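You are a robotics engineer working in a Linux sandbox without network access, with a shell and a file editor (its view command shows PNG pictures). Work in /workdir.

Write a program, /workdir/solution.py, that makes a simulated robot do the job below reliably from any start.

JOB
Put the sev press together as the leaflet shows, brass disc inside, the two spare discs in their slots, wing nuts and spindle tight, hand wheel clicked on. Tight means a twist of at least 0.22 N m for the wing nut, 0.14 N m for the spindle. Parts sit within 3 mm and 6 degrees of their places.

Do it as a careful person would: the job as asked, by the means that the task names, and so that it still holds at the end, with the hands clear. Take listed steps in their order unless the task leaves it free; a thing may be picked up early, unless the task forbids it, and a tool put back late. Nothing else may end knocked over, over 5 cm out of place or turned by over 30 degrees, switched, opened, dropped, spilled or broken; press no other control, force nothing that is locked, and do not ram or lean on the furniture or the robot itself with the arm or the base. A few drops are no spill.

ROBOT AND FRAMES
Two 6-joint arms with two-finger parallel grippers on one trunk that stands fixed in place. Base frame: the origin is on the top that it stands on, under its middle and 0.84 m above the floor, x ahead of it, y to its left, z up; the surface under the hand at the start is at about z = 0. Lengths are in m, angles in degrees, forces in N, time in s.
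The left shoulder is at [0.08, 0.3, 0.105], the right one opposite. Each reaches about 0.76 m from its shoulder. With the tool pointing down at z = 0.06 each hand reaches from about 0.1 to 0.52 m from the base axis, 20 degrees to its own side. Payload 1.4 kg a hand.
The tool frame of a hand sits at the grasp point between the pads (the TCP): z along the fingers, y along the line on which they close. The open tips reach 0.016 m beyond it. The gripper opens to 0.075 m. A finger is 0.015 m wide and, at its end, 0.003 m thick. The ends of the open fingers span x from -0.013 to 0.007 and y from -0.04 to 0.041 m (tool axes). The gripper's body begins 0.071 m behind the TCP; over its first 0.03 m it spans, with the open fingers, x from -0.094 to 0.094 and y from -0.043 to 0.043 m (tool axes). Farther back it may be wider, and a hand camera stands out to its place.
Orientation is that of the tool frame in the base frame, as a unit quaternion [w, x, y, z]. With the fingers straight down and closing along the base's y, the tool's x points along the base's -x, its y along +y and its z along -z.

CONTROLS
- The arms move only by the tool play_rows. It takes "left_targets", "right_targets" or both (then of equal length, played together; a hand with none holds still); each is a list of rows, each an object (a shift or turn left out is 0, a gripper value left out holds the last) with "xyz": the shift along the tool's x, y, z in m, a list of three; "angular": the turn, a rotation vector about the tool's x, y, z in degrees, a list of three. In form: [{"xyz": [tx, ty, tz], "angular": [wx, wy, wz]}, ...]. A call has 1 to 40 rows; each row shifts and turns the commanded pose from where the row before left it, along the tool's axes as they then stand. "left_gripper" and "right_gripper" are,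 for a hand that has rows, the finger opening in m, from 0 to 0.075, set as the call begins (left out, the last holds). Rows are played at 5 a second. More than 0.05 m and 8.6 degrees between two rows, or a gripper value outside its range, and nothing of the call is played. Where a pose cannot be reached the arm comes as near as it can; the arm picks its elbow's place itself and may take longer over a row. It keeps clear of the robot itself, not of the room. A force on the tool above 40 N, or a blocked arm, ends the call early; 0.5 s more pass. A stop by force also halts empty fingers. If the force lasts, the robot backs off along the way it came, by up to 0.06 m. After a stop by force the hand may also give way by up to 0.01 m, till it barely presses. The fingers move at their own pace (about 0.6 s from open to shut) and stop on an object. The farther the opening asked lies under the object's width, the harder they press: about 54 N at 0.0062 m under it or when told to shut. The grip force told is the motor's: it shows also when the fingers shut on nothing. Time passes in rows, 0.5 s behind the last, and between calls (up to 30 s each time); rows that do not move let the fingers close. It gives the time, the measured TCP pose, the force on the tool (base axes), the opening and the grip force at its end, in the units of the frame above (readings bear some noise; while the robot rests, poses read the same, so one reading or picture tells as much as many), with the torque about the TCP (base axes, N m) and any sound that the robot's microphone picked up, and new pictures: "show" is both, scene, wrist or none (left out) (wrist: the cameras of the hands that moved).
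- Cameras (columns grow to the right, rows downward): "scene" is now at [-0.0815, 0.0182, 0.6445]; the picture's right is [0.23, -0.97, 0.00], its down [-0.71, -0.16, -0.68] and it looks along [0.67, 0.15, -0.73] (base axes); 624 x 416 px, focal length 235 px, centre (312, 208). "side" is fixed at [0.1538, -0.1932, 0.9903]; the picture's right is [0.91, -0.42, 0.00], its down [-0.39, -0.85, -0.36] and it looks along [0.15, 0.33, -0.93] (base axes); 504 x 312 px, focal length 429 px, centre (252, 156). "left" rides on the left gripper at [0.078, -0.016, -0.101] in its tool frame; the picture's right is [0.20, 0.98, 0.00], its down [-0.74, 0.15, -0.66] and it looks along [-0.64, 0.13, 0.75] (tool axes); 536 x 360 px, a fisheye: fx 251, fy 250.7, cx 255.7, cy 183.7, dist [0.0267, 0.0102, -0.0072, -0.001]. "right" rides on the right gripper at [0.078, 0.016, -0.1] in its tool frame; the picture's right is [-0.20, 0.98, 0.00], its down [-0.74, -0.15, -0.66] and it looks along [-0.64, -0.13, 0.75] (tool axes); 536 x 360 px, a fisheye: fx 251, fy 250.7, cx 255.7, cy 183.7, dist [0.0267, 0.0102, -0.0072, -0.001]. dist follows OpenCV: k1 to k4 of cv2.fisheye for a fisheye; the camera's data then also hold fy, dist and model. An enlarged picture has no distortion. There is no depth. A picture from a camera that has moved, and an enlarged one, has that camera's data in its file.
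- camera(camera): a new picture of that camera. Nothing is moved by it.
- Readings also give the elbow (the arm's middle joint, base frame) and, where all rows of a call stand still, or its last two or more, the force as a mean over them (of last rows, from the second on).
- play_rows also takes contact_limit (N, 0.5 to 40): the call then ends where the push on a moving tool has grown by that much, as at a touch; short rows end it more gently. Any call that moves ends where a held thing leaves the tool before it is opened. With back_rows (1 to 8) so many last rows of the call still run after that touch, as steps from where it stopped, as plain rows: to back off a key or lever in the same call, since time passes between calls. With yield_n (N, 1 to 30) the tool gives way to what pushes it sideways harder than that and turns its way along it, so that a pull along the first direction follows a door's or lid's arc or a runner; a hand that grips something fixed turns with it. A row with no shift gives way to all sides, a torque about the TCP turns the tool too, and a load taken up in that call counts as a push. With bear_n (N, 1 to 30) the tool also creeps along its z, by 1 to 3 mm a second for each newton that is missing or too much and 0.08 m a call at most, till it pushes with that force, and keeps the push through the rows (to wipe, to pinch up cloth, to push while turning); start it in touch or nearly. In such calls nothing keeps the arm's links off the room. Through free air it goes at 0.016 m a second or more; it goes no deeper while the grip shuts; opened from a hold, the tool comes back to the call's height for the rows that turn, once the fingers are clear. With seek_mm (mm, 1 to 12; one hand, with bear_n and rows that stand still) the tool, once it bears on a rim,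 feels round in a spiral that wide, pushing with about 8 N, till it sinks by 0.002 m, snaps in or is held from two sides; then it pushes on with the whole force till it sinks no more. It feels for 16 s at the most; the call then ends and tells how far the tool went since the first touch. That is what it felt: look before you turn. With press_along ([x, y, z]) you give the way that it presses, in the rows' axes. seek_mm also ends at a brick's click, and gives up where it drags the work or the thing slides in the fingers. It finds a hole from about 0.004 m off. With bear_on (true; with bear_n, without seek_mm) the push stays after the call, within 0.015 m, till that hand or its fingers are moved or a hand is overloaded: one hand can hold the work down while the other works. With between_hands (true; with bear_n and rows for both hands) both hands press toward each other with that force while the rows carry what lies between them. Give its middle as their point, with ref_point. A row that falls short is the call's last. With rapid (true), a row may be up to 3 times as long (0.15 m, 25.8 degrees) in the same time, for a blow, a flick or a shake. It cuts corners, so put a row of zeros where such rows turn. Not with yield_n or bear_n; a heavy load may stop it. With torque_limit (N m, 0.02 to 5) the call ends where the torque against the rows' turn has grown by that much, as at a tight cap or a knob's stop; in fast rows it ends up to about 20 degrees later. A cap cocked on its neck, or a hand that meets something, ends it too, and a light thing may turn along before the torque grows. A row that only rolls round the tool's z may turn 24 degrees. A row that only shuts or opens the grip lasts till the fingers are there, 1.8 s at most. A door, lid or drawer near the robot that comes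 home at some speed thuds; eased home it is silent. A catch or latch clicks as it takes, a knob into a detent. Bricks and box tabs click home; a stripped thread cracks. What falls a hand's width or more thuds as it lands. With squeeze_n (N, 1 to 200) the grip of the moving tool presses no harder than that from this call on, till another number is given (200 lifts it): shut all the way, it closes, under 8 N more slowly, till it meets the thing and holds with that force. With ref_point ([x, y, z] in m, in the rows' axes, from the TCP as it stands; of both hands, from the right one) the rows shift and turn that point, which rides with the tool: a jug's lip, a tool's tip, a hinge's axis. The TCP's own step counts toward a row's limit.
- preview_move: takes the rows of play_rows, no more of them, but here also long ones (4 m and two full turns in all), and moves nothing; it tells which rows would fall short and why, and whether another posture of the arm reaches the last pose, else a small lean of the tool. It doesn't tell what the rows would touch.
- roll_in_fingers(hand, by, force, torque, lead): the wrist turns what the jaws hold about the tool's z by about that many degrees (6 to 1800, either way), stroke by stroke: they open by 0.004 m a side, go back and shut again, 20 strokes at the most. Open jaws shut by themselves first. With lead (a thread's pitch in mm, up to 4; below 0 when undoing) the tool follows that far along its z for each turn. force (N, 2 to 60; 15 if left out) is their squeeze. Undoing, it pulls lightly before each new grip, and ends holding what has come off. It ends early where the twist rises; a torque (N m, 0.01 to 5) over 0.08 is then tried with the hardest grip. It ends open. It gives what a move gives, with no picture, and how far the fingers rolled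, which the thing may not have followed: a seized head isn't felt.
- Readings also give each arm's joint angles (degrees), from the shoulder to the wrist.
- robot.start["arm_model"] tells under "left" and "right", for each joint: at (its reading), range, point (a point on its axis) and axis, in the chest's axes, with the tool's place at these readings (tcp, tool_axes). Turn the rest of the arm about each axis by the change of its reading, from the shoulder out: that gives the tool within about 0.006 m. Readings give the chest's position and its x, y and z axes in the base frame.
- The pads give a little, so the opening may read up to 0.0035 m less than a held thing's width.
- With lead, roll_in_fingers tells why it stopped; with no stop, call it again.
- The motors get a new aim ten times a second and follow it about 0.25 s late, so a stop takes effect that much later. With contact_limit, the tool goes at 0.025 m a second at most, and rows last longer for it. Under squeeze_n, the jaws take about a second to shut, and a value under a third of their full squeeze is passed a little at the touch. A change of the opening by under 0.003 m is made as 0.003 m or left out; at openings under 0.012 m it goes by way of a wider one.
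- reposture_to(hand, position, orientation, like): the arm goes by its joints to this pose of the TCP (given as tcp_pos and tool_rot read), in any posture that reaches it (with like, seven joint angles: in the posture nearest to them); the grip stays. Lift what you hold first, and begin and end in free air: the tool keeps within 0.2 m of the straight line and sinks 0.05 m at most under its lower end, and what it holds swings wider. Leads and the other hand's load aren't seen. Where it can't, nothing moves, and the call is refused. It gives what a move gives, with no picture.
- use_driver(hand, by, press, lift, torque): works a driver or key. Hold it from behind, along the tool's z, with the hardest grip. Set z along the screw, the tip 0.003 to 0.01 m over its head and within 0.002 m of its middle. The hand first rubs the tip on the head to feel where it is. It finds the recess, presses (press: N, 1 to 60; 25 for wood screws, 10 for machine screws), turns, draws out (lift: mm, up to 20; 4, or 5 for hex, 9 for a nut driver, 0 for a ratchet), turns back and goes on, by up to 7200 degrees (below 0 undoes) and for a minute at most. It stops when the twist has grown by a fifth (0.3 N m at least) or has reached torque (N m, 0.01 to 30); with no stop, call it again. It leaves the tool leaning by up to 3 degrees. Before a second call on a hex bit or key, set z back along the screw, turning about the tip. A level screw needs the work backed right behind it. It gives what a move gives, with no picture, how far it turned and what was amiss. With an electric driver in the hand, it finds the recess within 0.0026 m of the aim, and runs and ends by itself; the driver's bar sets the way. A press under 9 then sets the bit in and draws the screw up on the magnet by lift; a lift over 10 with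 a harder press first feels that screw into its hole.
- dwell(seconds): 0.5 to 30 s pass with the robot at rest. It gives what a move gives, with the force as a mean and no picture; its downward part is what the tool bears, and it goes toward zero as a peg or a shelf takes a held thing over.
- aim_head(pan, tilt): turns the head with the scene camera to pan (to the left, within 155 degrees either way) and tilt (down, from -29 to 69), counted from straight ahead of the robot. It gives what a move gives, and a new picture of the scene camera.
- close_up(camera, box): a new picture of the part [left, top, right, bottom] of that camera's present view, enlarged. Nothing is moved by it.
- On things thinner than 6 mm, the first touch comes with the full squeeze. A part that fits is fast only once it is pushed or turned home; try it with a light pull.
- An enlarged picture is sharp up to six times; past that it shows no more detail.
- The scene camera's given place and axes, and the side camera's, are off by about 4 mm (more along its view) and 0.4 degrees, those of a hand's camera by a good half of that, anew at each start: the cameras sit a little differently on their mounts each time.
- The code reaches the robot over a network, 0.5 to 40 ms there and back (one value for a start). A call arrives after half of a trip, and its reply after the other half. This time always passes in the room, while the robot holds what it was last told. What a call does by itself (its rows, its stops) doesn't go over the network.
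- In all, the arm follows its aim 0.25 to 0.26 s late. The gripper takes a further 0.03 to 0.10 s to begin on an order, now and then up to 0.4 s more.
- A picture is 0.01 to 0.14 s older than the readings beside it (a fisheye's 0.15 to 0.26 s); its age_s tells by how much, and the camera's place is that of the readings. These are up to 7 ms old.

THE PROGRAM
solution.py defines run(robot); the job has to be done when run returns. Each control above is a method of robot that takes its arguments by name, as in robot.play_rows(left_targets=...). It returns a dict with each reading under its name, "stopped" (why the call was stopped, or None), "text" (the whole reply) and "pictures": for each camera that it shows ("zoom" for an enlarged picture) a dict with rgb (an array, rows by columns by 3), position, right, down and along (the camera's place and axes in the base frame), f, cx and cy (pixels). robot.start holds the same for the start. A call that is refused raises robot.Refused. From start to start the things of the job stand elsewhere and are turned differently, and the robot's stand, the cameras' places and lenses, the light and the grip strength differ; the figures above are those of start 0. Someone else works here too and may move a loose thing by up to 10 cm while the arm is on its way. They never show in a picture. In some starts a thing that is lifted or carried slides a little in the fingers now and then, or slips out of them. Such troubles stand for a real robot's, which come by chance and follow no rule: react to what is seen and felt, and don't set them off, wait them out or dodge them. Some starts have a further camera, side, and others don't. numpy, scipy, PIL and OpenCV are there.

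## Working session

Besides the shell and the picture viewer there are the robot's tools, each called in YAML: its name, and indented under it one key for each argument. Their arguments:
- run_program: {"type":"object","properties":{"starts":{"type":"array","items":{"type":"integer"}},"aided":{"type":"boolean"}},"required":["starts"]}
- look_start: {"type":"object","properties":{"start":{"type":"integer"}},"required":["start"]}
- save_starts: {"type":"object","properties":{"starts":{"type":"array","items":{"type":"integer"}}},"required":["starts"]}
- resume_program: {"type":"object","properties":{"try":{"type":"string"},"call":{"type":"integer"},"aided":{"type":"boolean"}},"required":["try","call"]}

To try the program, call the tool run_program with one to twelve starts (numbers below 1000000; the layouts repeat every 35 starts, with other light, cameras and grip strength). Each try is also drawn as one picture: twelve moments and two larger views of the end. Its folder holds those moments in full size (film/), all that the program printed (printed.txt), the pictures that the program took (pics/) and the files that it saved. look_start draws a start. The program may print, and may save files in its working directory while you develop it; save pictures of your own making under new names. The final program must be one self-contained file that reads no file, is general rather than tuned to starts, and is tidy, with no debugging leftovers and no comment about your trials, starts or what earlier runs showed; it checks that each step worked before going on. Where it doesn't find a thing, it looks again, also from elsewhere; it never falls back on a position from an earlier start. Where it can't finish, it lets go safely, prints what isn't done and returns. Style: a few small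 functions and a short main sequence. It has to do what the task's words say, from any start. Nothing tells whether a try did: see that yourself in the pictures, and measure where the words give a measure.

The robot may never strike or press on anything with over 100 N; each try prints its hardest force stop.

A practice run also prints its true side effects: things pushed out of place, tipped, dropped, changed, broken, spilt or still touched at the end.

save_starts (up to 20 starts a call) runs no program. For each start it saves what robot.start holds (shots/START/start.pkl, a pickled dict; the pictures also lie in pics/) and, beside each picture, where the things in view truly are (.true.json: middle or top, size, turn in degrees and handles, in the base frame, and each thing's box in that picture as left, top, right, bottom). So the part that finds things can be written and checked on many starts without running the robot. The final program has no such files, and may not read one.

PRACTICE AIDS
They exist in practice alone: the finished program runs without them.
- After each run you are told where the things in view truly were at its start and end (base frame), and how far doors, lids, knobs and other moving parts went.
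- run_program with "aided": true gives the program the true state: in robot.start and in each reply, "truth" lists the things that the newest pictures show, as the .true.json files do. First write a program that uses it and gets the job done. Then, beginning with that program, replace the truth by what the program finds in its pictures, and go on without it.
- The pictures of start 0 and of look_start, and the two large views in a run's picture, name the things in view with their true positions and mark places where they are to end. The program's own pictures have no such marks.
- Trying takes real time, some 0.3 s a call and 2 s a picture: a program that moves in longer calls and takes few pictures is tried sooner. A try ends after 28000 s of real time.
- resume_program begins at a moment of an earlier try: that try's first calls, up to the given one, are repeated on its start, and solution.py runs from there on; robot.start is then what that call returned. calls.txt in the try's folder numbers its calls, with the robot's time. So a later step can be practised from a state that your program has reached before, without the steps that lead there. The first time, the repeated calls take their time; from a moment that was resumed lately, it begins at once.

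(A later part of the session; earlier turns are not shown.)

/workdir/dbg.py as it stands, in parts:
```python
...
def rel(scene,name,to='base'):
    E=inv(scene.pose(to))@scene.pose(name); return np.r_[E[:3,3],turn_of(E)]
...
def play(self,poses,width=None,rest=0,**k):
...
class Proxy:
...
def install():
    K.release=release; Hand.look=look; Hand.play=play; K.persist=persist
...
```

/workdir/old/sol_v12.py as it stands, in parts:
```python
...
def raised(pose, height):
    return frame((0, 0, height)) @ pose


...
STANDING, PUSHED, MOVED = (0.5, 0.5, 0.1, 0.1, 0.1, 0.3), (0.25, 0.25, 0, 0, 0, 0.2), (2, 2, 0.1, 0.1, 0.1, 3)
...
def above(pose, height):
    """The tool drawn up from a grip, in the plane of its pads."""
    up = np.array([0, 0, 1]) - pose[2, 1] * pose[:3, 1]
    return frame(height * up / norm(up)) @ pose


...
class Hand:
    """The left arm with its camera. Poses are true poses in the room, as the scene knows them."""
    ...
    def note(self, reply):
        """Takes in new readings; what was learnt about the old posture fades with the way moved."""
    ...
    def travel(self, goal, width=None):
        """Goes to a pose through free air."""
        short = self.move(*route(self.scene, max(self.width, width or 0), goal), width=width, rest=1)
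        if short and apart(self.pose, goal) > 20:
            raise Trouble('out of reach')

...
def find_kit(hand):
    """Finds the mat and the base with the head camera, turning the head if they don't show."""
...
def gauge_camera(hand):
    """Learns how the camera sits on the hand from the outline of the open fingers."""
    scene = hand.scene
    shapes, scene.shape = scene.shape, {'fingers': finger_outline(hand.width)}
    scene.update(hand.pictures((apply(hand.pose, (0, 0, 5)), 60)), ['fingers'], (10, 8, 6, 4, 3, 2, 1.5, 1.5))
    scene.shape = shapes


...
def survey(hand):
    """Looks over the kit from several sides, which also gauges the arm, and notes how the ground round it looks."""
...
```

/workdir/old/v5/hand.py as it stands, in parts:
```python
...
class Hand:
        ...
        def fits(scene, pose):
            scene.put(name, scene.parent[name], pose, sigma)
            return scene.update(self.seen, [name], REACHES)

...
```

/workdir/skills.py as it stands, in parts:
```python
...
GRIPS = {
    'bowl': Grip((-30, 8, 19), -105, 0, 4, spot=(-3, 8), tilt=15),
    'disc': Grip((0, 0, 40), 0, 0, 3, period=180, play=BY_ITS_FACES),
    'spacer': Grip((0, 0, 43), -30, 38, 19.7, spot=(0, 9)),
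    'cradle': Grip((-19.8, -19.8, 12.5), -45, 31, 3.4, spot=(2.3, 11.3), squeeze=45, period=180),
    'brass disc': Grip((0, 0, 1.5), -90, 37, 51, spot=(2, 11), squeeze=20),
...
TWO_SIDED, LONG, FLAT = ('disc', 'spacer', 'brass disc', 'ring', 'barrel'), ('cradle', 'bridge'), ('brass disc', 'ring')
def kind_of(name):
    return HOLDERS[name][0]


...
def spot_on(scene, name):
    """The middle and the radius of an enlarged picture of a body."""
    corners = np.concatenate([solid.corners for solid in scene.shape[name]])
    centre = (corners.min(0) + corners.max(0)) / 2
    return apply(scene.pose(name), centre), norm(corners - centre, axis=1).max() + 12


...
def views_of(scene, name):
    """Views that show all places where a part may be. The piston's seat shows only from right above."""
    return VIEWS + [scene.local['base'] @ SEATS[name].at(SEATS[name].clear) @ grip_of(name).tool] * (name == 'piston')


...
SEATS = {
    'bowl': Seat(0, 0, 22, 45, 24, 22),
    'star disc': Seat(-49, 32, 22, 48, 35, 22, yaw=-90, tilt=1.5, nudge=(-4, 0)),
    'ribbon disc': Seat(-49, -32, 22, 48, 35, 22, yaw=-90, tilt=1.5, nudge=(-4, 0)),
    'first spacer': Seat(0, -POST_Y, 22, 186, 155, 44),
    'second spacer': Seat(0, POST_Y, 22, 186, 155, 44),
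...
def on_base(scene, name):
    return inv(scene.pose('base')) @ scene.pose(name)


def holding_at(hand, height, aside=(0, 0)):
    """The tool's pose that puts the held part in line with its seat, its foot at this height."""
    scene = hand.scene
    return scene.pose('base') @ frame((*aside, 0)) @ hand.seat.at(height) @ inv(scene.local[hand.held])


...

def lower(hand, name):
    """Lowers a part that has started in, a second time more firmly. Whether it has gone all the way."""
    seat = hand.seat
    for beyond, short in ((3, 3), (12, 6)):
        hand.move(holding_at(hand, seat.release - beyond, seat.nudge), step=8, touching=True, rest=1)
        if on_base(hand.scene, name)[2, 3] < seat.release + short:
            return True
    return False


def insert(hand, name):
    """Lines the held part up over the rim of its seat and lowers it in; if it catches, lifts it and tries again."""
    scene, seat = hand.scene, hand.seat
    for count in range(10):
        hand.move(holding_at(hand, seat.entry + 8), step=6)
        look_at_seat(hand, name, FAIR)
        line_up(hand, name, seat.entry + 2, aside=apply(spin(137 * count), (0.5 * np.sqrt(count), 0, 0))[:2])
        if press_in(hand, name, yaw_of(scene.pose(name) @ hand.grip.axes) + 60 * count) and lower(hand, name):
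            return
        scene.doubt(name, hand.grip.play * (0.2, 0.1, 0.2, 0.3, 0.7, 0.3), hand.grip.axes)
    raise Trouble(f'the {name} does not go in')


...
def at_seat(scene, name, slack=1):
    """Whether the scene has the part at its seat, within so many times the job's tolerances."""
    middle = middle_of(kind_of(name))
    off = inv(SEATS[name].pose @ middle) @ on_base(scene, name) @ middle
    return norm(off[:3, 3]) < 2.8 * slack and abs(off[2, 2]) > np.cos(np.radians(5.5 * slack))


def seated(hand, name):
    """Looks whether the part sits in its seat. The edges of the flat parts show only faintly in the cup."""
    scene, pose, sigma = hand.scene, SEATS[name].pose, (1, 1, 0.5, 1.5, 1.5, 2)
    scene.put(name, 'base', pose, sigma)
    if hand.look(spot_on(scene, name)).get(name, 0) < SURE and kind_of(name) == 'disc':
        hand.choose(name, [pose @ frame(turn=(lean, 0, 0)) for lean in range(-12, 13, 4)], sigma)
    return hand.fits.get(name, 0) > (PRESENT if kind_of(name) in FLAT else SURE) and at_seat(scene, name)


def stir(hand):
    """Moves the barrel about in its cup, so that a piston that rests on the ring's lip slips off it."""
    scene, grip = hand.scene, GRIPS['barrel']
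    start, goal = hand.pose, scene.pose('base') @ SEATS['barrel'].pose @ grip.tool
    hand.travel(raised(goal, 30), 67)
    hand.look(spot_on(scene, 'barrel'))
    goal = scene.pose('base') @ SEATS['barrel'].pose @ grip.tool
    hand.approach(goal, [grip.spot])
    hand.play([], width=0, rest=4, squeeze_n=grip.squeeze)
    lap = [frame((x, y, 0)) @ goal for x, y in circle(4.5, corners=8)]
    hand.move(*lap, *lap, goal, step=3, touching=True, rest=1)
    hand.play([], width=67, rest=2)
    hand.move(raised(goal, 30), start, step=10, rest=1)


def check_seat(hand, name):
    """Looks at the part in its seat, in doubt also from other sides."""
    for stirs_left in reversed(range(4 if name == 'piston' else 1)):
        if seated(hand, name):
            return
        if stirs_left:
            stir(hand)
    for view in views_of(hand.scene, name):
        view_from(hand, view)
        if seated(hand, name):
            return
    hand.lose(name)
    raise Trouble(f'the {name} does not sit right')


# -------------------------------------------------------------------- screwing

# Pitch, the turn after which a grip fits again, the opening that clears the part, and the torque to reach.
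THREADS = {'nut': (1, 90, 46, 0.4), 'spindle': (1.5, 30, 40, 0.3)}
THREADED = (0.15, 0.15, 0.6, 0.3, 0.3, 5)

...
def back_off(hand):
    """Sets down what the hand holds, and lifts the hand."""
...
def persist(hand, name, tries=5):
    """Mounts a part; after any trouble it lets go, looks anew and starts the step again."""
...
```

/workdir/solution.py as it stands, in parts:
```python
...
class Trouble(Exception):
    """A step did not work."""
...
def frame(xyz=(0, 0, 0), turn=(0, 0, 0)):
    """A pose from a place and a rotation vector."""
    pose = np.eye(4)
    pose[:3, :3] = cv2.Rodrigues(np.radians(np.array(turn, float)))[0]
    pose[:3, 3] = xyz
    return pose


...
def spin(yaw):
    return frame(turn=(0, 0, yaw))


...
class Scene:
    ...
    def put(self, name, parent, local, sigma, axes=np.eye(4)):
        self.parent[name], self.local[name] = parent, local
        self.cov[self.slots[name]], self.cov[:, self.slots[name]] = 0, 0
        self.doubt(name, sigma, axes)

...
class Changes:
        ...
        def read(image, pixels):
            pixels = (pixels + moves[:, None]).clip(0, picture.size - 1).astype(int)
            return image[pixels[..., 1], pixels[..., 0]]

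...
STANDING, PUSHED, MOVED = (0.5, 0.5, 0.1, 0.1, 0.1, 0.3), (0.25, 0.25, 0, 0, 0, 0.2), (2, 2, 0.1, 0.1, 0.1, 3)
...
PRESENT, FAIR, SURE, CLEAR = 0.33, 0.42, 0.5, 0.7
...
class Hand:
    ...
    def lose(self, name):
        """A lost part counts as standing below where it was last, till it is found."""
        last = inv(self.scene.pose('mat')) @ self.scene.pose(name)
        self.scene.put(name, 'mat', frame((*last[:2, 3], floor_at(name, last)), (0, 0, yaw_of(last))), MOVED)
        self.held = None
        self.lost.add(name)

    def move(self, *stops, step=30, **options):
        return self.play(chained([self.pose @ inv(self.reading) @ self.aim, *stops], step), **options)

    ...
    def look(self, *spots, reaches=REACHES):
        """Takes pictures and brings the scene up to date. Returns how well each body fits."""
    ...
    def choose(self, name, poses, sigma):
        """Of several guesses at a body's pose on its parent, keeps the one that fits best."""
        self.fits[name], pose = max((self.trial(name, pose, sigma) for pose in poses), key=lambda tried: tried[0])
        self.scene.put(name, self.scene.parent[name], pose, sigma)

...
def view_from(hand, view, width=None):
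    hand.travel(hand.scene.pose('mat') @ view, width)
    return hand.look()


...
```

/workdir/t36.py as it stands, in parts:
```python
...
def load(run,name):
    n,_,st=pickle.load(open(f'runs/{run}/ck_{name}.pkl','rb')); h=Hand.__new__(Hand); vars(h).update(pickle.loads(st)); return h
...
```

```bash
cd /workdir && cat old/dev_wrapper.py && cat dbg.py && cat off.py && cat build.py && ls runs | tail -30
```

```text
import sys; sys.path.insert(0,'/workdir')
def run(robot):
    import dbg; dbg.go(robot)
# development helpers: overlays, truth comparison, saving state
import pickle, time, sys, os
import hand as H
import skills as K
from skills import *
from mont import mont
np.set_printoptions(precision=2,suppress=True,linewidth=200)
N=[0]; T0=time.time(); CUR=[None]
def overlay(scene,pic,names=None):
    im=pic.data['rgb'][...,::-1].copy(); im=cv2.convertScaleAbs(im,alpha=max(1,95/im.mean()))
    view=inv(scene.pose('camera'))
    for n,(P,_) in scene.visible_edges(pic,names or list(k for k in scene.shape if k!='fingers'),5).items():
        for u,v in (pic.project(apply(view@scene.pose(n),P))-.5).round().astype(int): im[v,u]=(255,0,255)
    return im
def rel(scene,name,to='base'):
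    E=inv(scene.pose(to))@scene.pose(name); return np.r_[E[:3,3],turn_of(E)]
def vec(E): return np.r_[E[:3,3],turn_of(E)]
def state(hand,skip=('before',)):
    return pickle.dumps({k:v for k,v in vars(hand).items() if k not in('robot','seen','reply',*skip)})
def log(*a): print(*a,file=open('trace.txt','a'))
def fmt(v,n=1): return '['+' '.join(f'{x:.{n}f}' for x in v)+']'
_look=Hand.look; _play=Hand.play
def look(self,*a,**k):
    before=state(self); p0=self.pose; f=_look(self,*a,**k); N[0]+=1; os.makedirs('ov',exist_ok=True); S=self.scene; n=CUR[0]
    pickle.dump(dict(before=before,pics=[p.data for p in self.seen],kw=k),open(f'ov/{N[0]:03d}.pkl','wb'))
    who=sys._getframe(1).f_code.co_name; who=sys._getframe(2).f_code.co_name if who in('see','look_at_seat','fit_at','seated') else who
    print(f"look {N[0]} {who} t={self.reply['time']:.0f} d={vec(inv(p0)@self.pose)}",' '.join(f'{n[:3]+n[-2:]}:{v*100:.0f}' for n,v in sorted(f.items())),file=open('looks.txt','a'))
    if n: log(f"   look {N[0]} {who} {n} fit {f.get(n,0):.2f} base {f.get('base',0):.2f} at {fmt(rel(S,n))}", f"inhand {fmt(np.r_[apply(S.local[n],K.grip_of(n).point)-K.grip_of(n).spot,turn_of(S.local[n]@K.grip_of(n).tool)])}" if S.parent[n]=='tool' else '')
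    return f
def play(self,poses,width=None,rest=0,**k):
    st='RAISED'
    try: st=_play(self,poses,width,rest,**k)
    finally:
        S=self.scene; r=self.reply; n=self.held or 'tool'
        who=sys._getframe(1).f_code.co_name; who=sys._getframe(2).f_code.co_name if who in('move','swing') else who
        log(f"#{self.robot.n} t{r['time']:.0f} {who} n{len(poses)} {n} {fmt(rel(S,n))} miss {fmt((self.pose-poses[-1])[:3,3]) if len(poses) else ''} w{self.width:.1f}/{r['left_grip_force']:.0f} F{fmt(r['left_wrist_force'])} Tz{r['left_wrist_torque'][2]}",(st or '')[:60],r['stopped'] if st=='RAISED' else '',r.get('heard',''))
    if st and 'torque grew' not in st: print('STOP',self.robot.n,st[:90])
    return st
class Proxy:
    def __init__(s,r,n=0): s.r=r; s.n=n; s.truth=None; s.start=r.start; s.Refused=r.Refused
    def __getattr__(s,k):
        def f(**a):
            s.n+=1; r=getattr(s.r,k)(**a)
            if r.get('truth') and k=='camera': s.truth=r['truth']
            return r
        return f
def checkpoint(h,name):
    CUR[0]=name.replace('rel_',''); pickle.dump((h.robot.n,N[0],state(h,())),open(f'ck_{name}.pkl','wb')); log('=====',name,h.robot.n,f'real {time.time()-T0:.0f}')
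def restore(robot,path):
    n,N[0],st=pickle.load(open(path,'rb')); h=Hand.__new__(Hand); h.lost=set(); h.before={}; vars(h).update(pickle.loads(st)); h.robot=Proxy(robot,n); h.reply=robot.start
    for k in HOLDERS: h.scene.shape[k]=SHAPES[HOLDERS[k][0]]
    return h
_persist=K.persist
def persist(h,name):
    checkpoint(h,name); _persist(h,name); line=f"{name} #{h.robot.n} t{h.reply['time']:.0f} {fmt(rel(h.scene,name))} {h.fits.get(name,0):.2f}"; log('DONE',line)
    if h.robot.truth: log('TRUTH',[(t['name'],t['centre'],t['foot_top_z'],t['tilt']) for t in h.robot.truth if t.get('tilt')])
_release=K.release
def release(h,parent):
    if h.held=='piston': checkpoint(h,'rel_piston')
    _release(h,parent)
def install():
    K.release=release; Hand.look=look; Hand.play=play; K.persist=persist
def go(robot,FROM=None,FIRST='bowl',LAST='wheel'):
    install()
    if not FROM and LAST=='wheel': return K.run(Proxy(robot))
    if FROM: h=restore(robot,f'/workdir/runs/{FROM}/ck_{FIRST}.pkl')
    else: h=Hand(Proxy(robot)); find_kit(h); gauge_camera(h); survey(h)
    L=list(SEATS)
    try:
        for n in L[L.index(FIRST):L.index(LAST)+1]: persist(h,n)
    except Trouble as t: return print('FAILED',n,t)
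    checkpoint(h,L[min(L.index(LAST)+1,14)])
# offline: redo a look, back-project pixels
import pickle,glob,sys
from hand import *
import hand as H
np.set_printoptions(precision=2,suppress=True,linewidth=200)
def redo(run,k,update=True,fix=None):
    d=pickle.load(open(sorted(glob.glob(f'runs/{run}*/ov/{int(k):03d}.pkl'),key=len)[0],'rb'))
    h=Hand.__new__(Hand); h.held=None; vars(h).update(pickle.loads(d['before']))
    S=h.scene
    if isinstance(h.held,tuple):
        import skills; h.held=h.held[0]; h.grip=skills.grip_of(h.held)
    S.shape['base']=SHAPES['base']
    for n in HOLDERS:
        if n in S.shape: S.shape[n]=SHAPES[HOLDERS[n][0]]
    pics=[Picture(p) for p in d['pics']]
    h.pictures=lambda *a: pics; h.seen=pics
    if fix: fix(h)
    if update: Hand.look(h,**d['kw'])
    return h,pics
def ray(h,pic,uv,to='base'):
    C=inv(h.scene.pose(to))@h.scene.pose('camera'); d=pic.data
    v=np.array([(uv[0]-d['cx'])/d['f'],(uv[1]-d['cy'])/d['f'],1]); return C[:3,3],C[:3,:3]@v
def at_z(h,pic,uv,z,to='base'):
    o,v=ray(h,pic,uv,to); return o+v*(z-o[2])/v[2]
def over(h,pic,uv,xy,to='base'):
    o,v=ray(h,pic,uv,to); t=((np.array(xy)-o[:2])@v[:2])/(v[:2]@v[:2]); return o+v*t
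import re,sys
core=open('core.py').read()
rest=[re.sub(r'^from \w+ import \*\n','',open(f).read(),flags=re.M).strip('\n') for f in ('hand.py','skills.py')]
text=core.rstrip('\n')+'\n\n\n'+'\n\n\n'.join(rest)+'\n'
open(sys.argv[1] if len(sys.argv)>1 else 'solution.py','w').write(text)
print(len(text.splitlines()),'lines')
046_start86
046_start87
046_start88
046_start89
046_start90
046_start91
046_start92
046_start93
047_start0
047_start1
047_start2
047_start3
047_start4
047_start5
048_start2
048_start3
048_start4
048_start5
049_start100
049_start101
049_start102
049_start103
049_start104
049_start105
049_start94
049_start95
049_start96
049_start97
049_start98
049_start99
```

```bash
cd /workdir && cat drops5.py; cat old/wrapper_drops5.py; sed -n 385,425p runs/049_start102/calls.txt | cut -c1-260; cat runs/049_start102/printed.txt
```

```text
# practice only (aided): real sequence; the cradle and the bridge are let go in awkward places
from drops3 import *
PLACES={'cradle':[(94,205,5),(85,200,0),(37,104,5),(55,125,18),(72,165,-10),(88,212,-8)],
        'bridge':[(82,4,10),(66,-24,-19),(140,-6,-5),(84,4,0),(88,0,-12),(80,25,15)]}
del PLACES['cradle']
def lay(h,name,place):
    locate(h,name); S=h.scene; T=deepcopy(S); x,y,yaw=place
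    for z in range(22,80,4):
        goal=frame((x,y,z),(0,0,yaw)); T.put(name,'mat',goal,STANDING); O=Obstacles(T,0,0,[name])
        if not O.clear(apply(T.pose(name),cloud(T.shape[name]))): continue
        here=list(free_grips(S,name,[grip_of(name)]+SPARE_GRIPS[name]))
        ok=[(g,s) for g,s in here if Obstacles(T,g.opening,2,[name]).allows([above(T.pose(name)@s@g.tool,k) for k in (0,20,45)])]
        if ok: break
    else: return print('no way to lay',name)
    g,s=ok[0]; drops2._grasp(h,name,g,s); h.move(raised(h.pose,45),step=12)
    end=T.pose(name)@s@inv(S.local[name]); h.travel(raised(end,40)); h.move(end,step=10,rest=2)
    h.held=None; h.play([],width=g.width+12,rest=5); h.lose(name); h.move(raised(h.pose,45),step=12); print('LAID',name,place,z)
def grasp(h,name,g,same,seat=None):
    if g is not grip_of(name): print(f" spare {SPARE_GRIPS[kind_of(name)].index(g)} point {fmt(g.point,0)}",seat and seat.release); truth(h,name)
    drops2._grasp(h,name,g,same,seat)
def go(robot):
    install(); K.find_lost=find_lost; K.grasp=grasp
    seed=int(os.getcwd().split('start')[-1])
    h=Hand(Dropper(robot)); find_kit(h); gauge_camera(h); survey(h)
    for name in list(SEATS)[:11]:
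        checkpoint(h,name)
        try:
            if name in PLACES:
                try: lay(h,name,PLACES[name][seed%6])
                except Trouble as t: print('lay failed',t); back_off(h)
            dbg._persist(h,name)
            if name in PLACES: print('OK',name)
        except (Trouble,robot.Refused) as t:
            print('FAILED',name); truth(h,name); back_off(h); return
import sys; sys.path.insert(0,'/workdir')
def run(robot):
    import drops5; drops5.go(robot)
385 342.5 s close_up
386 343.4 s play_rows
387 344.1 s play_rows
388 344.8 s play_rows
389 346.7 s play_rows
390 346.7 s camera
391 346.8 s close_up
392 348.3 s play_rows
393 351.6 s play_rows
394 351.6 s camera
395 351.6 s close_up
396 351.6 s close_up
397 352.6 s play_rows
398 353.3 s play_rows
399 354.1 s play_rows
400 354.1 s camera
401 354.2 s close_up
402 354.2 s close_up
403 355.2 s play_rows
404 355.9 s play_rows
405 356.6 s play_rows
406 357.4 s play_rows
407 358.1 s play_rows
408 358.9 s play_rows
409 359.6 s play_rows
410 361.5 s play_rows
411 365.8 s play_rows
412 366.9 s play_rows
413 367.0 s camera
414 367.0 s close_up
415 367.0 s close_up
416 368.0 s play_rows
417 368.7 s play_rows
418 369.4 s play_rows
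419 370.2 s play_rows
420 370.9 s play_rows
421 371.6 s play_rows
422 372.3 s play_rows
423 374.5 s play_rows
424 378.8 s play_rows
425 379.9 s play_rows
piston: it has moved in the fingers
piston: no free way
piston: the piston does not sit right
piston: the piston is not in sight
piston: the piston is not in sight
Stopped: the piston is not in sight.
Not done: piston, bridge, first nut, second nut, spindle, wheel
```

```bash
cd /workdir && ls runs/049_start102/pics | grep png | awk -F_ '$1>=375 && $1<=420' | tr '\n' ' '; echo; cat mont.py; ls runs/049_start102; cat runs/049_start102/pics/410*.json | head -60; sed -n 425,470p runs/049_start102/calls.txt | tr '\n' ';'
```

```text
375_left.png 377_left.png 378_zoom.png 380_left.png 381_zoom.png 387_left.png 388_zoom.png 391_left.png 392_zoom.png 393_zoom.png 397_left.png 398_zoom.png 399_zoom.png 409_left.png 410_zoom.png 412_left.png 413_left.png 414_zoom.png 416_left.png 418_left.png 419_zoom.png 
import sys, cv2, numpy as np
def mont(ims, cols, scale=1.0, labels=None):
    h=max(i.shape[0] for i in ims); w=max(i.shape[1] for i in ims)
    rows=(len(ims)+cols-1)//cols
    M=np.zeros((rows*h,cols*w,3),np.uint8)
    for k,i in enumerate(ims):
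        r,c=divmod(k,cols); M[r*h:r*h+i.shape[0],c*w:c*w+i.shape[1]]=i
    if scale!=1: M=cv2.resize(M,None,fx=scale,fy=scale,interpolation=cv2.INTER_AREA if scale<1 else cv2.INTER_CUBIC)
    if labels:
        for k,l in enumerate(labels):
            r,c=divmod(k,cols); cv2.putText(M,str(l),(int(c*w*scale)+3,int(r*h*scale)+14),0,0.45,(0,255,255),1)
    return M
if __name__=='__main__':
    out=sys.argv[1]; cols=int(sys.argv[2]); sc=float(sys.argv[3]); fs=sys.argv[4:]
    cv2.imwrite(out,mont([cv2.imread(f) for f in fs],cols,sc,[f.split('/')[-1][:-4] for f in fs]))
calls.txt
film
film.png
pics
printed.txt
solution.py
{"position": [0.2509, 0.2185, 0.2503], "right": [0.4793, 0.8707, -0.11], "down": [0.4635, -0.1447, 0.8743], "along": [0.7453, -0.4701, -0.4729], "f": 667.4, "cx": 247.3, "cy": 577.6, "age_s": 0.195}425 379.9 s play_rows;426 379.9 s camera;427 379.9 s close_up;428 380.0 s close_up;429 382.3 s play_rows;430 383.1 s play_rows;431 383.8 s play_rows;432 384.5 s play_rows;433 385.2 s play_rows;434 385.9 s play_rows;435 386.7 s play_rows;436 388.6 s play_rows;437 393.1 s play_rows;438 394.2 s play_rows;439 394.3 s camera;440 394.3 s close_up;441 394.3 s close_up;442 396.9 s play_rows;443 400.4 s play_rows;444 400.4 s camera;445 400.4 s close_up;446 401.4 s play_rows;447 402.2 s play_rows;448 402.9 s play_rows;449 403.6 s play_rows;450 404.3 s play_rows;451 405.0 s play_rows;452 405.8 s play_rows;453 406.5 s play_rows;454 407.2 s play_rows;455 407.9 s play_rows;456 408.6 s play_rows;457 409.4 s play_rows;458 410.1 s play_rows;459 410.8 s play_rows;460 411.5 s play_rows;461 412.2 s play_rows;462 413.4 s play_rows;463 414.9 s play_rows;464 416.2 s play_rows;465 418.4 s play_rows;466 418.4 s camera;467 420.9 s play_rows;468 420.9 s camera;469 420.9 s close_up;470 422.4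 s play_rows;
```

```bash
cd /workdir && P=runs/049_start102/pics; python mont.py /tmp/m102.png 4 0.8 $P/388_zoom.png $P/392_zoom.png $P/393_zoom.png $P/398_zoom.png $P/399_zoom.png $P/409_left.png $P/410_zoom.png $P/412_left.png $P/413_left.png $P/414_zoom.png $P/416_left.png $P/419_zoom.png; sed -n 300,392p runs/049_start102/calls.txt | tr '\n' ';'
```

```text
300 275.7 s play_rows;301 275.7 s camera;302 279.5 s play_rows;303 279.5 s camera;304 279.6 s close_up;305 281.0 s play_rows;306 281.0 s camera;307 281.0 s close_up;308 281.8 s play_rows;309 282.6 s play_rows;310 283.3 s play_rows;311 284.0 s play_rows;312 284.7 s play_rows;313 285.4 s play_rows;314 286.2 s play_rows;315 288.3 s play_rows;316 288.3 s camera;317 288.3 s close_up;318 289.8 s play_rows;319 294.3 s play_rows;320 294.3 s camera;321 294.4 s close_up;322 294.4 s close_up;323 295.4 s play_rows;324 296.2 s play_rows;325 296.9 s play_rows;326 297.6 s play_rows;327 297.6 s camera;328 297.6 s close_up;329 297.7 s close_up;330 298.7 s play_rows;331 299.4 s play_rows;332 300.2 s play_rows;333 301.1 s play_rows;334 301.8 s play_rows;335 302.9 s play_rows;336 304.2 s play_rows;337 304.2 s camera;338 304.3 s close_up;339 307.3 s play_rows;340 307.3 s camera;341 308.9 s play_rows;342 308.9 s camera;343 308.9 s close_up;344 310.4 s play_rows;345 310.4 s camera;346 310.4 s close_up;347 311.3 s play_rows;348 312.1 s play_rows;349 312.8 s play_rows;350 314.7 s play_rows;351 314.7 s camera;352 314.7 s close_up;353 316.2 s play_rows;354 319.5 s play_rows;355 319.5 s camera;356 319.5 s close_up;357 319.6 s close_up;358 320.6 s play_rows;359 321.3 s play_rows;360 322.1 s play_rows;361 322.1 s camera;362 322.2 s close_up;363 322.2 s close_up;364 323.2 s play_rows;365 323.9 s play_rows;366 325.9 s play_rows;367 330.0 s play_rows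;368 330.9 s play_rows;369 331.6 s play_rows;370 332.8 s play_rows;371 334.3 s play_rows;372 334.3 s camera;373 334.3 s close_up;374 337.1 s play_rows;375 337.1 s camera;376 337.3 s camera;377 337.3 s close_up;378 338.6 s play_rows;379 338.6 s camera;380 341.0 s play_rows;381 341.0 s camera;382 341.0 s close_up;383 342.5 s play_rows;384 342.5 s camera;385 342.5 s close_up;386 343.4 s play_rows;387 344.1 s play_rows;388 344.8 s play_rows;389 346.7 s play_rows;390 346.7 s camera;391 346.8 s close_up;392 348.3 s play_rows;
```

View /tmp/m102.png

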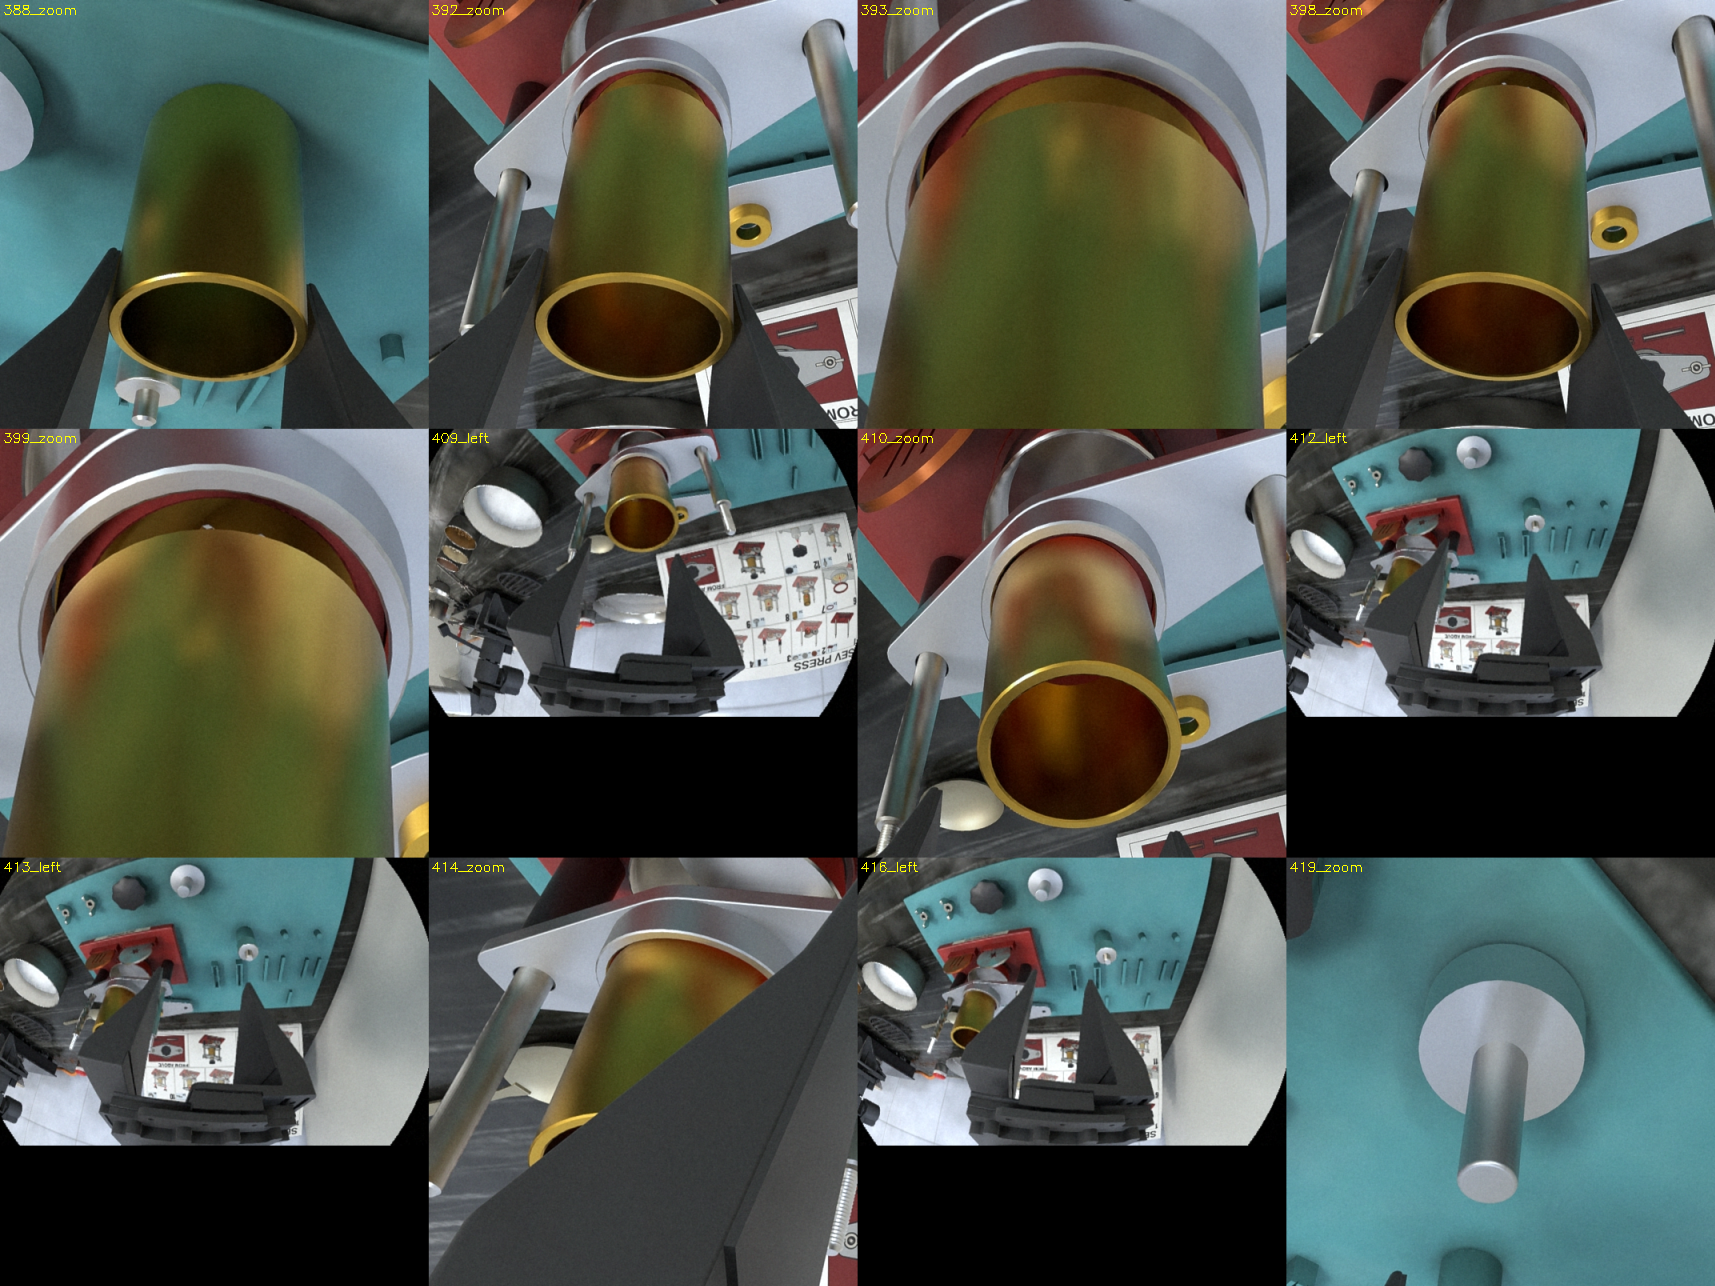

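```bash
cd /workdir && python - <<'E'
s=open('skills.py').read()
old=s[s.index('def seated(hand, name):'):s.index('def stir(hand):')]
new='''# A disc may lean in its slot, and the barrel with one side of its foot on the cup's rim. A fit under this grade hints at it.
LEANINGS = {'disc': (SURE, [frame(turn=(lean, 0, 0)) for lean in range(-12, 13, 4)]),
            'barrel': (CLEAR, [np.eye(4)] + [spin(way) @ frame((-2, 0, 3.4), (0, 8, 0)) for way in range(0, 360, 20)])}


def seated(hand, name):
    """Looks whether the part sits in its seat. The edges of the flat parts show only faintly in the cup."""
    scene, pose, sigma = hand.scene, SEATS[name].pose, (1, 1, 0.5, 1.5, 1.5, 2)
    grade, leanings = LEANINGS.get(kind_of(name), (0, []))
    scene.put(name, 'base', pose, sigma)
    if hand.look(spot_on(scene, name)).get(name, 0) < grade:
        hand.choose(name, [pose @ leaning for leaning in leanings], sigma)
    return hand.fits.get(name, 0) > (PRESENT if kind_of(name) in FLAT else SURE) and at_seat(scene, name)


'''
s=s.replace(old,new)
old=s[s.index('def check_seat(hand, name):'):s.index('# -------------------------------------------------------------------- screwing')]
new='''def check_seat(hand, name):
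    """Looks at the part in its seat, in doubt also from other sides. One that is seen off its seat is loose again."""
    scene = hand.scene
    for stirs_left in reversed(range(4 if name == 'piston' else 1)):
        if seated(hand, name):
            return
        if stirs_left:
            stir(hand)
    for view in views_of(scene, name):
        if kind_of(name) in LEANINGS and hand.fits.get(name, 0) > CLEAR and not at_seat(scene, name, 1.25):
            scene.put(name, 'mat', inv(scene.pose('mat')) @ scene.pose(name), STANDING)
            raise Trouble(f'the {name} leans in its seat')
        view_from(hand, view, 20)
        if seated(hand, name):
            return
    hand.lose(name)
    raise Trouble(f'the {name} does not sit right')


'''
s=s.replace(old,new)
old=s[s.index('def lower(hand, name):'):s.index('def insert(hand, name):')]
new='''def lower(hand, name):
    """Lowers a part that has started in, a second time more firmly. Whether it has gone all the way.

    The fingers go no deeper into the barrel than planned, even if the piston has slid up between them.
    """
    seat, slid = hand.seat, (hand.grip.tool - inv(hand.scene.local[name]))[2, 3]
    depth = seat.release + max(slid - 1, 0) * (name == 'piston')
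    for beyond, short in ((3, 3), (12, 6)):
        hand.move(holding_at(hand, depth - beyond, seat.nudge), step=8, touching=True, rest=1)
        if on_base(hand.scene, name)[2, 3] < depth + short:
            return True
    return False


'''
s=s.replace(old,new)
open('skills.py','w').write(s)
E
diff old/skills_v12.py skills.py; awk 'length>120' skills.py; ls shots | head -50 | tr '\n' ' '
```

```text
491,492c491,496
<     """Lowers a part that has started in, a second time more firmly. Whether it has gone all the way."""
<     seat = hand.seat
---
>     """Lowers a part that has started in, a second time more firmly. Whether it has gone all the way.
> 
>     The fingers go no deeper into the barrel than planned, even if the piston has slid up between them.
>     """
>     seat, slid = hand.seat, (hand.grip.tool - inv(hand.scene.local[name]))[2, 3]
>     depth = seat.release + max(slid - 1, 0) * (name == 'piston')
494,495c498,499
<         hand.move(holding_at(hand, seat.release - beyond, seat.nudge), step=8, touching=True, rest=1)
<         if on_base(hand.scene, name)[2, 3] < seat.release + short:
---
>         hand.move(holding_at(hand, depth - beyond, seat.nudge), step=8, touching=True, rest=1)
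>         if on_base(hand.scene, name)[2, 3] < depth + short:
544a549,553
> # A disc may lean in its slot, and the barrel with one side of its foot on the cup's rim. A fit under this grade hints at it.
> LEANINGS = {'disc': (SURE, [frame(turn=(lean, 0, 0)) for lean in range(-12, 13, 4)]),
>             'barrel': (CLEAR, [np.eye(4)] + [spin(way) @ frame((-2, 0, 3.4), (0, 8, 0)) for way in range(0, 360, 20)])}
> 
> 
547a557
>     grade, leanings = LEANINGS.get(kind_of(name), (0, []))
549,550c559,560
<     if hand.look(spot_on(scene, name)).get(name, 0) < SURE and kind_of(name) == 'disc':
<         hand.choose(name, [pose @ frame(turn=(lean, 0, 0)) for lean in range(-12, 13, 4)], sigma)
---
>     if hand.look(spot_on(scene, name)).get(name, 0) < grade:
>         hand.choose(name, [pose @ leaning for leaning in leanings], sigma)
570c580,581
<     """Looks at the part in its seat, in doubt also from other sides."""
---
>     """Looks at the part in its seat, in doubt also from other sides. One that is seen off its seat is loose again."""
>     scene = hand.scene
576,577c587,591
<     for view in views_of(hand.scene, name):
<         view_from(hand, view)
---
>     for view in views_of(scene, name):
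>         if kind_of(name) in LEANINGS and hand.fits.get(name, 0) > CLEAR and not at_seat(scene, name, 1.25):
>             scene.put(name, 'mat', inv(scene.pose('mat')) @ scene.pose(name), STANDING)
>             raise Trouble(f'the {name} leans in its seat')
>         view_from(hand, view, 20)
# A disc may lean in its slot, and the barrel with one side of its foot on the cup's rim. A fit under this grade hints at it.
0 1 10 11 12 13 14 15 16 17 18 19 2 20 21 22 23 24 25 26 27 28 29 3 30 31 32 33 34 35 36 37 38 39 4 5 6 7 8 9 
```

save_starts:
  starts: [102]

```text
shots/102: start.pkl, pics/000_scene.true.json, pics/000_right.true.json, pics/000_left.true.json, pics/000_side.true.json
```

```bash
cd /workdir && python - <<'E'
s=open('skills.py').read()
s=s.replace("# A disc may lean in its slot, and the barrel with one side of its foot on the cup's rim. A fit under this grade hints at it.\n","# A disc may lean in its slot, and the barrel on the cup's rim. Below a grade of fit, these poses are tried too.\n")
open('skills.py','w').write(s)
E
cat > lean1.py <<'E'
# practice only: goes on from the moment at which the barrel was let go leaning
from dbg import *
import dbg
def go(robot):
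    install()
    start=pickle.load(open('/workdir/shots/102/start.pkl','rb'))
    class Old:
        pass
    old=Old(); old.start=start
    h=Hand(old); find_kit(h); h.robot=Proxy(robot); h.note(robot.start); S=h.scene
    names=list(SEATS)
    for n in names[:9]: S.put(n,'base',SEATS[n].pose,STANDING)
    here=h.reading
    h.play([],width=75,rest=3)
    gauge_camera(h)
    keep=S.shape.pop('barrel'); print(h.look())
    S.shape['barrel']=keep
    h.move(raised(h.pose,30),step=10,rest=1); back=h.pose
    survey(h)
    grip=GRIPS['barrel']
    h.travel(above(S.pose('base')@SEATS['barrel'].pose@grip.tool,29),59)
    S.put('barrel','base',SEATS['barrel'].pose,MOVED); h.grip=grip
    CUR[0]='barrel'
    try: check_seat(h,'barrel'); print('check passed',rel(S,'barrel'),h.fits['barrel'])
    except Trouble as t:
        print('barrel:',t,rel(S,'barrel'),h.fits['barrel']); back_off(h)
        K.persist(h,'barrel')
    print('barrel',rel(S,'barrel'),h.fits['barrel'])
    K.persist(h,'piston'); print('piston',rel(S,'piston'),h.fits['piston'])
    K.persist(h,'bridge'); print('bridge',rel(S,'bridge'),h.fits['bridge'])
E
cat > solution.py <<'E'
import sys; sys.path.insert(0,'/workdir')
def run(robot):
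    import lean1; lean1.go(robot)
E
python -c "import lean1"
```

```text
(no output)
```

resume_program:
  try: "049_start102"
  call: 371

```text
start 102: the program ran to its end; ended at 458 s after 133 calls; force stops 0; side effects: none; picture: runs/051_start102/film.png
truly, at the start (base frame, m): press base middle [0.338, 0.162, 0.092], turned -93.0 degrees; catch bowl middle [0.242, 0.462, 0.021], turned -93.0 degrees; black spacer middle [0.328, 0.463, 0.033], turned -93.0 degrees; black spacer middle [0.325, 0.408, 0.033], turned -93.0 degrees; disc cradle middle [0.474, 0.389, 0.026], turned -93.0 degrees; brass sev disc middle [0.4, 0.464, 0.018], turned -93.0 degrees; steel star disc middle [0.395, 0.294, 0.033], turned 177.0 degrees; copper ribbon disc middle [0.397, 0.334, 0.033], turned 177.0 degrees; red sealing ring middle [0.396, 0.394, 0.018], turned -93.0 degrees; brass barrel middle [0.237, 0.363, 0.043], turned -93.0 degrees; piston middle [0.226, 0.286, 0.035], turned -93.0 degrees; top bridge middle [0.461, 0.16, 0.025], turned -93.0 degrees; wing nut middle [0.218, 0.143, 0.018], turned -3.0 degrees; wing nut middle [0.215, 0.093, 0.018], turned -3.0 degrees; spindle middle [0.321, 0.348, 0.039], turned -93.0 degrees; black hand wheel middle [0.221, 0.21, 0.02], turned -93.0 degrees
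truly, at the end (base frame, m): press base middle [0.338, 0.162, 0.092], turned -93.0 degrees; catch bowl middle [0.348, 0.161, 0.035], turned 128.0 degrees; black spacer middle [0.349, 0.223, 0.047], turned 167.0 degrees; black spacer middle [0.342, 0.099, 0.047], turned -122.0 degrees; disc cradle middle [0.345, 0.161, 0.081], turned -93.0 degrees; brass sev disc middle [0.345, 0.16, 0.079], turned 78.0 degrees; steel star disc middle [0.299, 0.194, 0.047], turned 87.0 degrees; copper ribbon disc middle [0.295, 0.131, 0.048], turned 86.0 degrees; red sealing ring middle [0.345, 0.161, 0.083], turned 168.0 degrees; brass barrel middle [0.345, 0.161, 0.119], turned 130.0 degrees; piston middle [0.346, 0.162, 0.108], turned -163.0 degrees; top bridge middle [0.346, 0.162, 0.164], turned -93.0 degrees; wing nut middle [0.218, 0.143, 0.018], turned -3.0 degrees; wing nut middle [0.215, 0.093, 0.018], turned -3.0 degrees; spindle middle [0.321, 0.348, 0.039], turned -93.0 degrees; black hand wheel middle [0.221, 0.21, 0.02], turned -93.0 degrees
{'base': np.float64(0.6362867211255199), 'ribbon disc': np.float64(0.7826416099606172), 'cradle': np.float64(0.557680623484069), 'bridge': np.float64(0.43291331066508), 'ring': np.float64(0.2735408386861277), 'bowl': np.float64(0.42295074907961905), 'first spacer': np.float64(0.8874404315184471), 'mat': np.float64(0.7057414487675788)}
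barrel: the barrel leans in its seat [  1.89  -2.74  88.27 -10.88   2.75  99.81] 0.8946447412368698
barrel [ 0.12 -0.55 84.77  0.04  0.04  0.17] 0.9185764355450418
piston [ 0.13  0.21 80.6  -0.41  0.19  0.  ] 0.9279848781531937
bridge [  1.26   0.25 155.19   0.14  -0.27  -0.28] 0.7920394389744803
```

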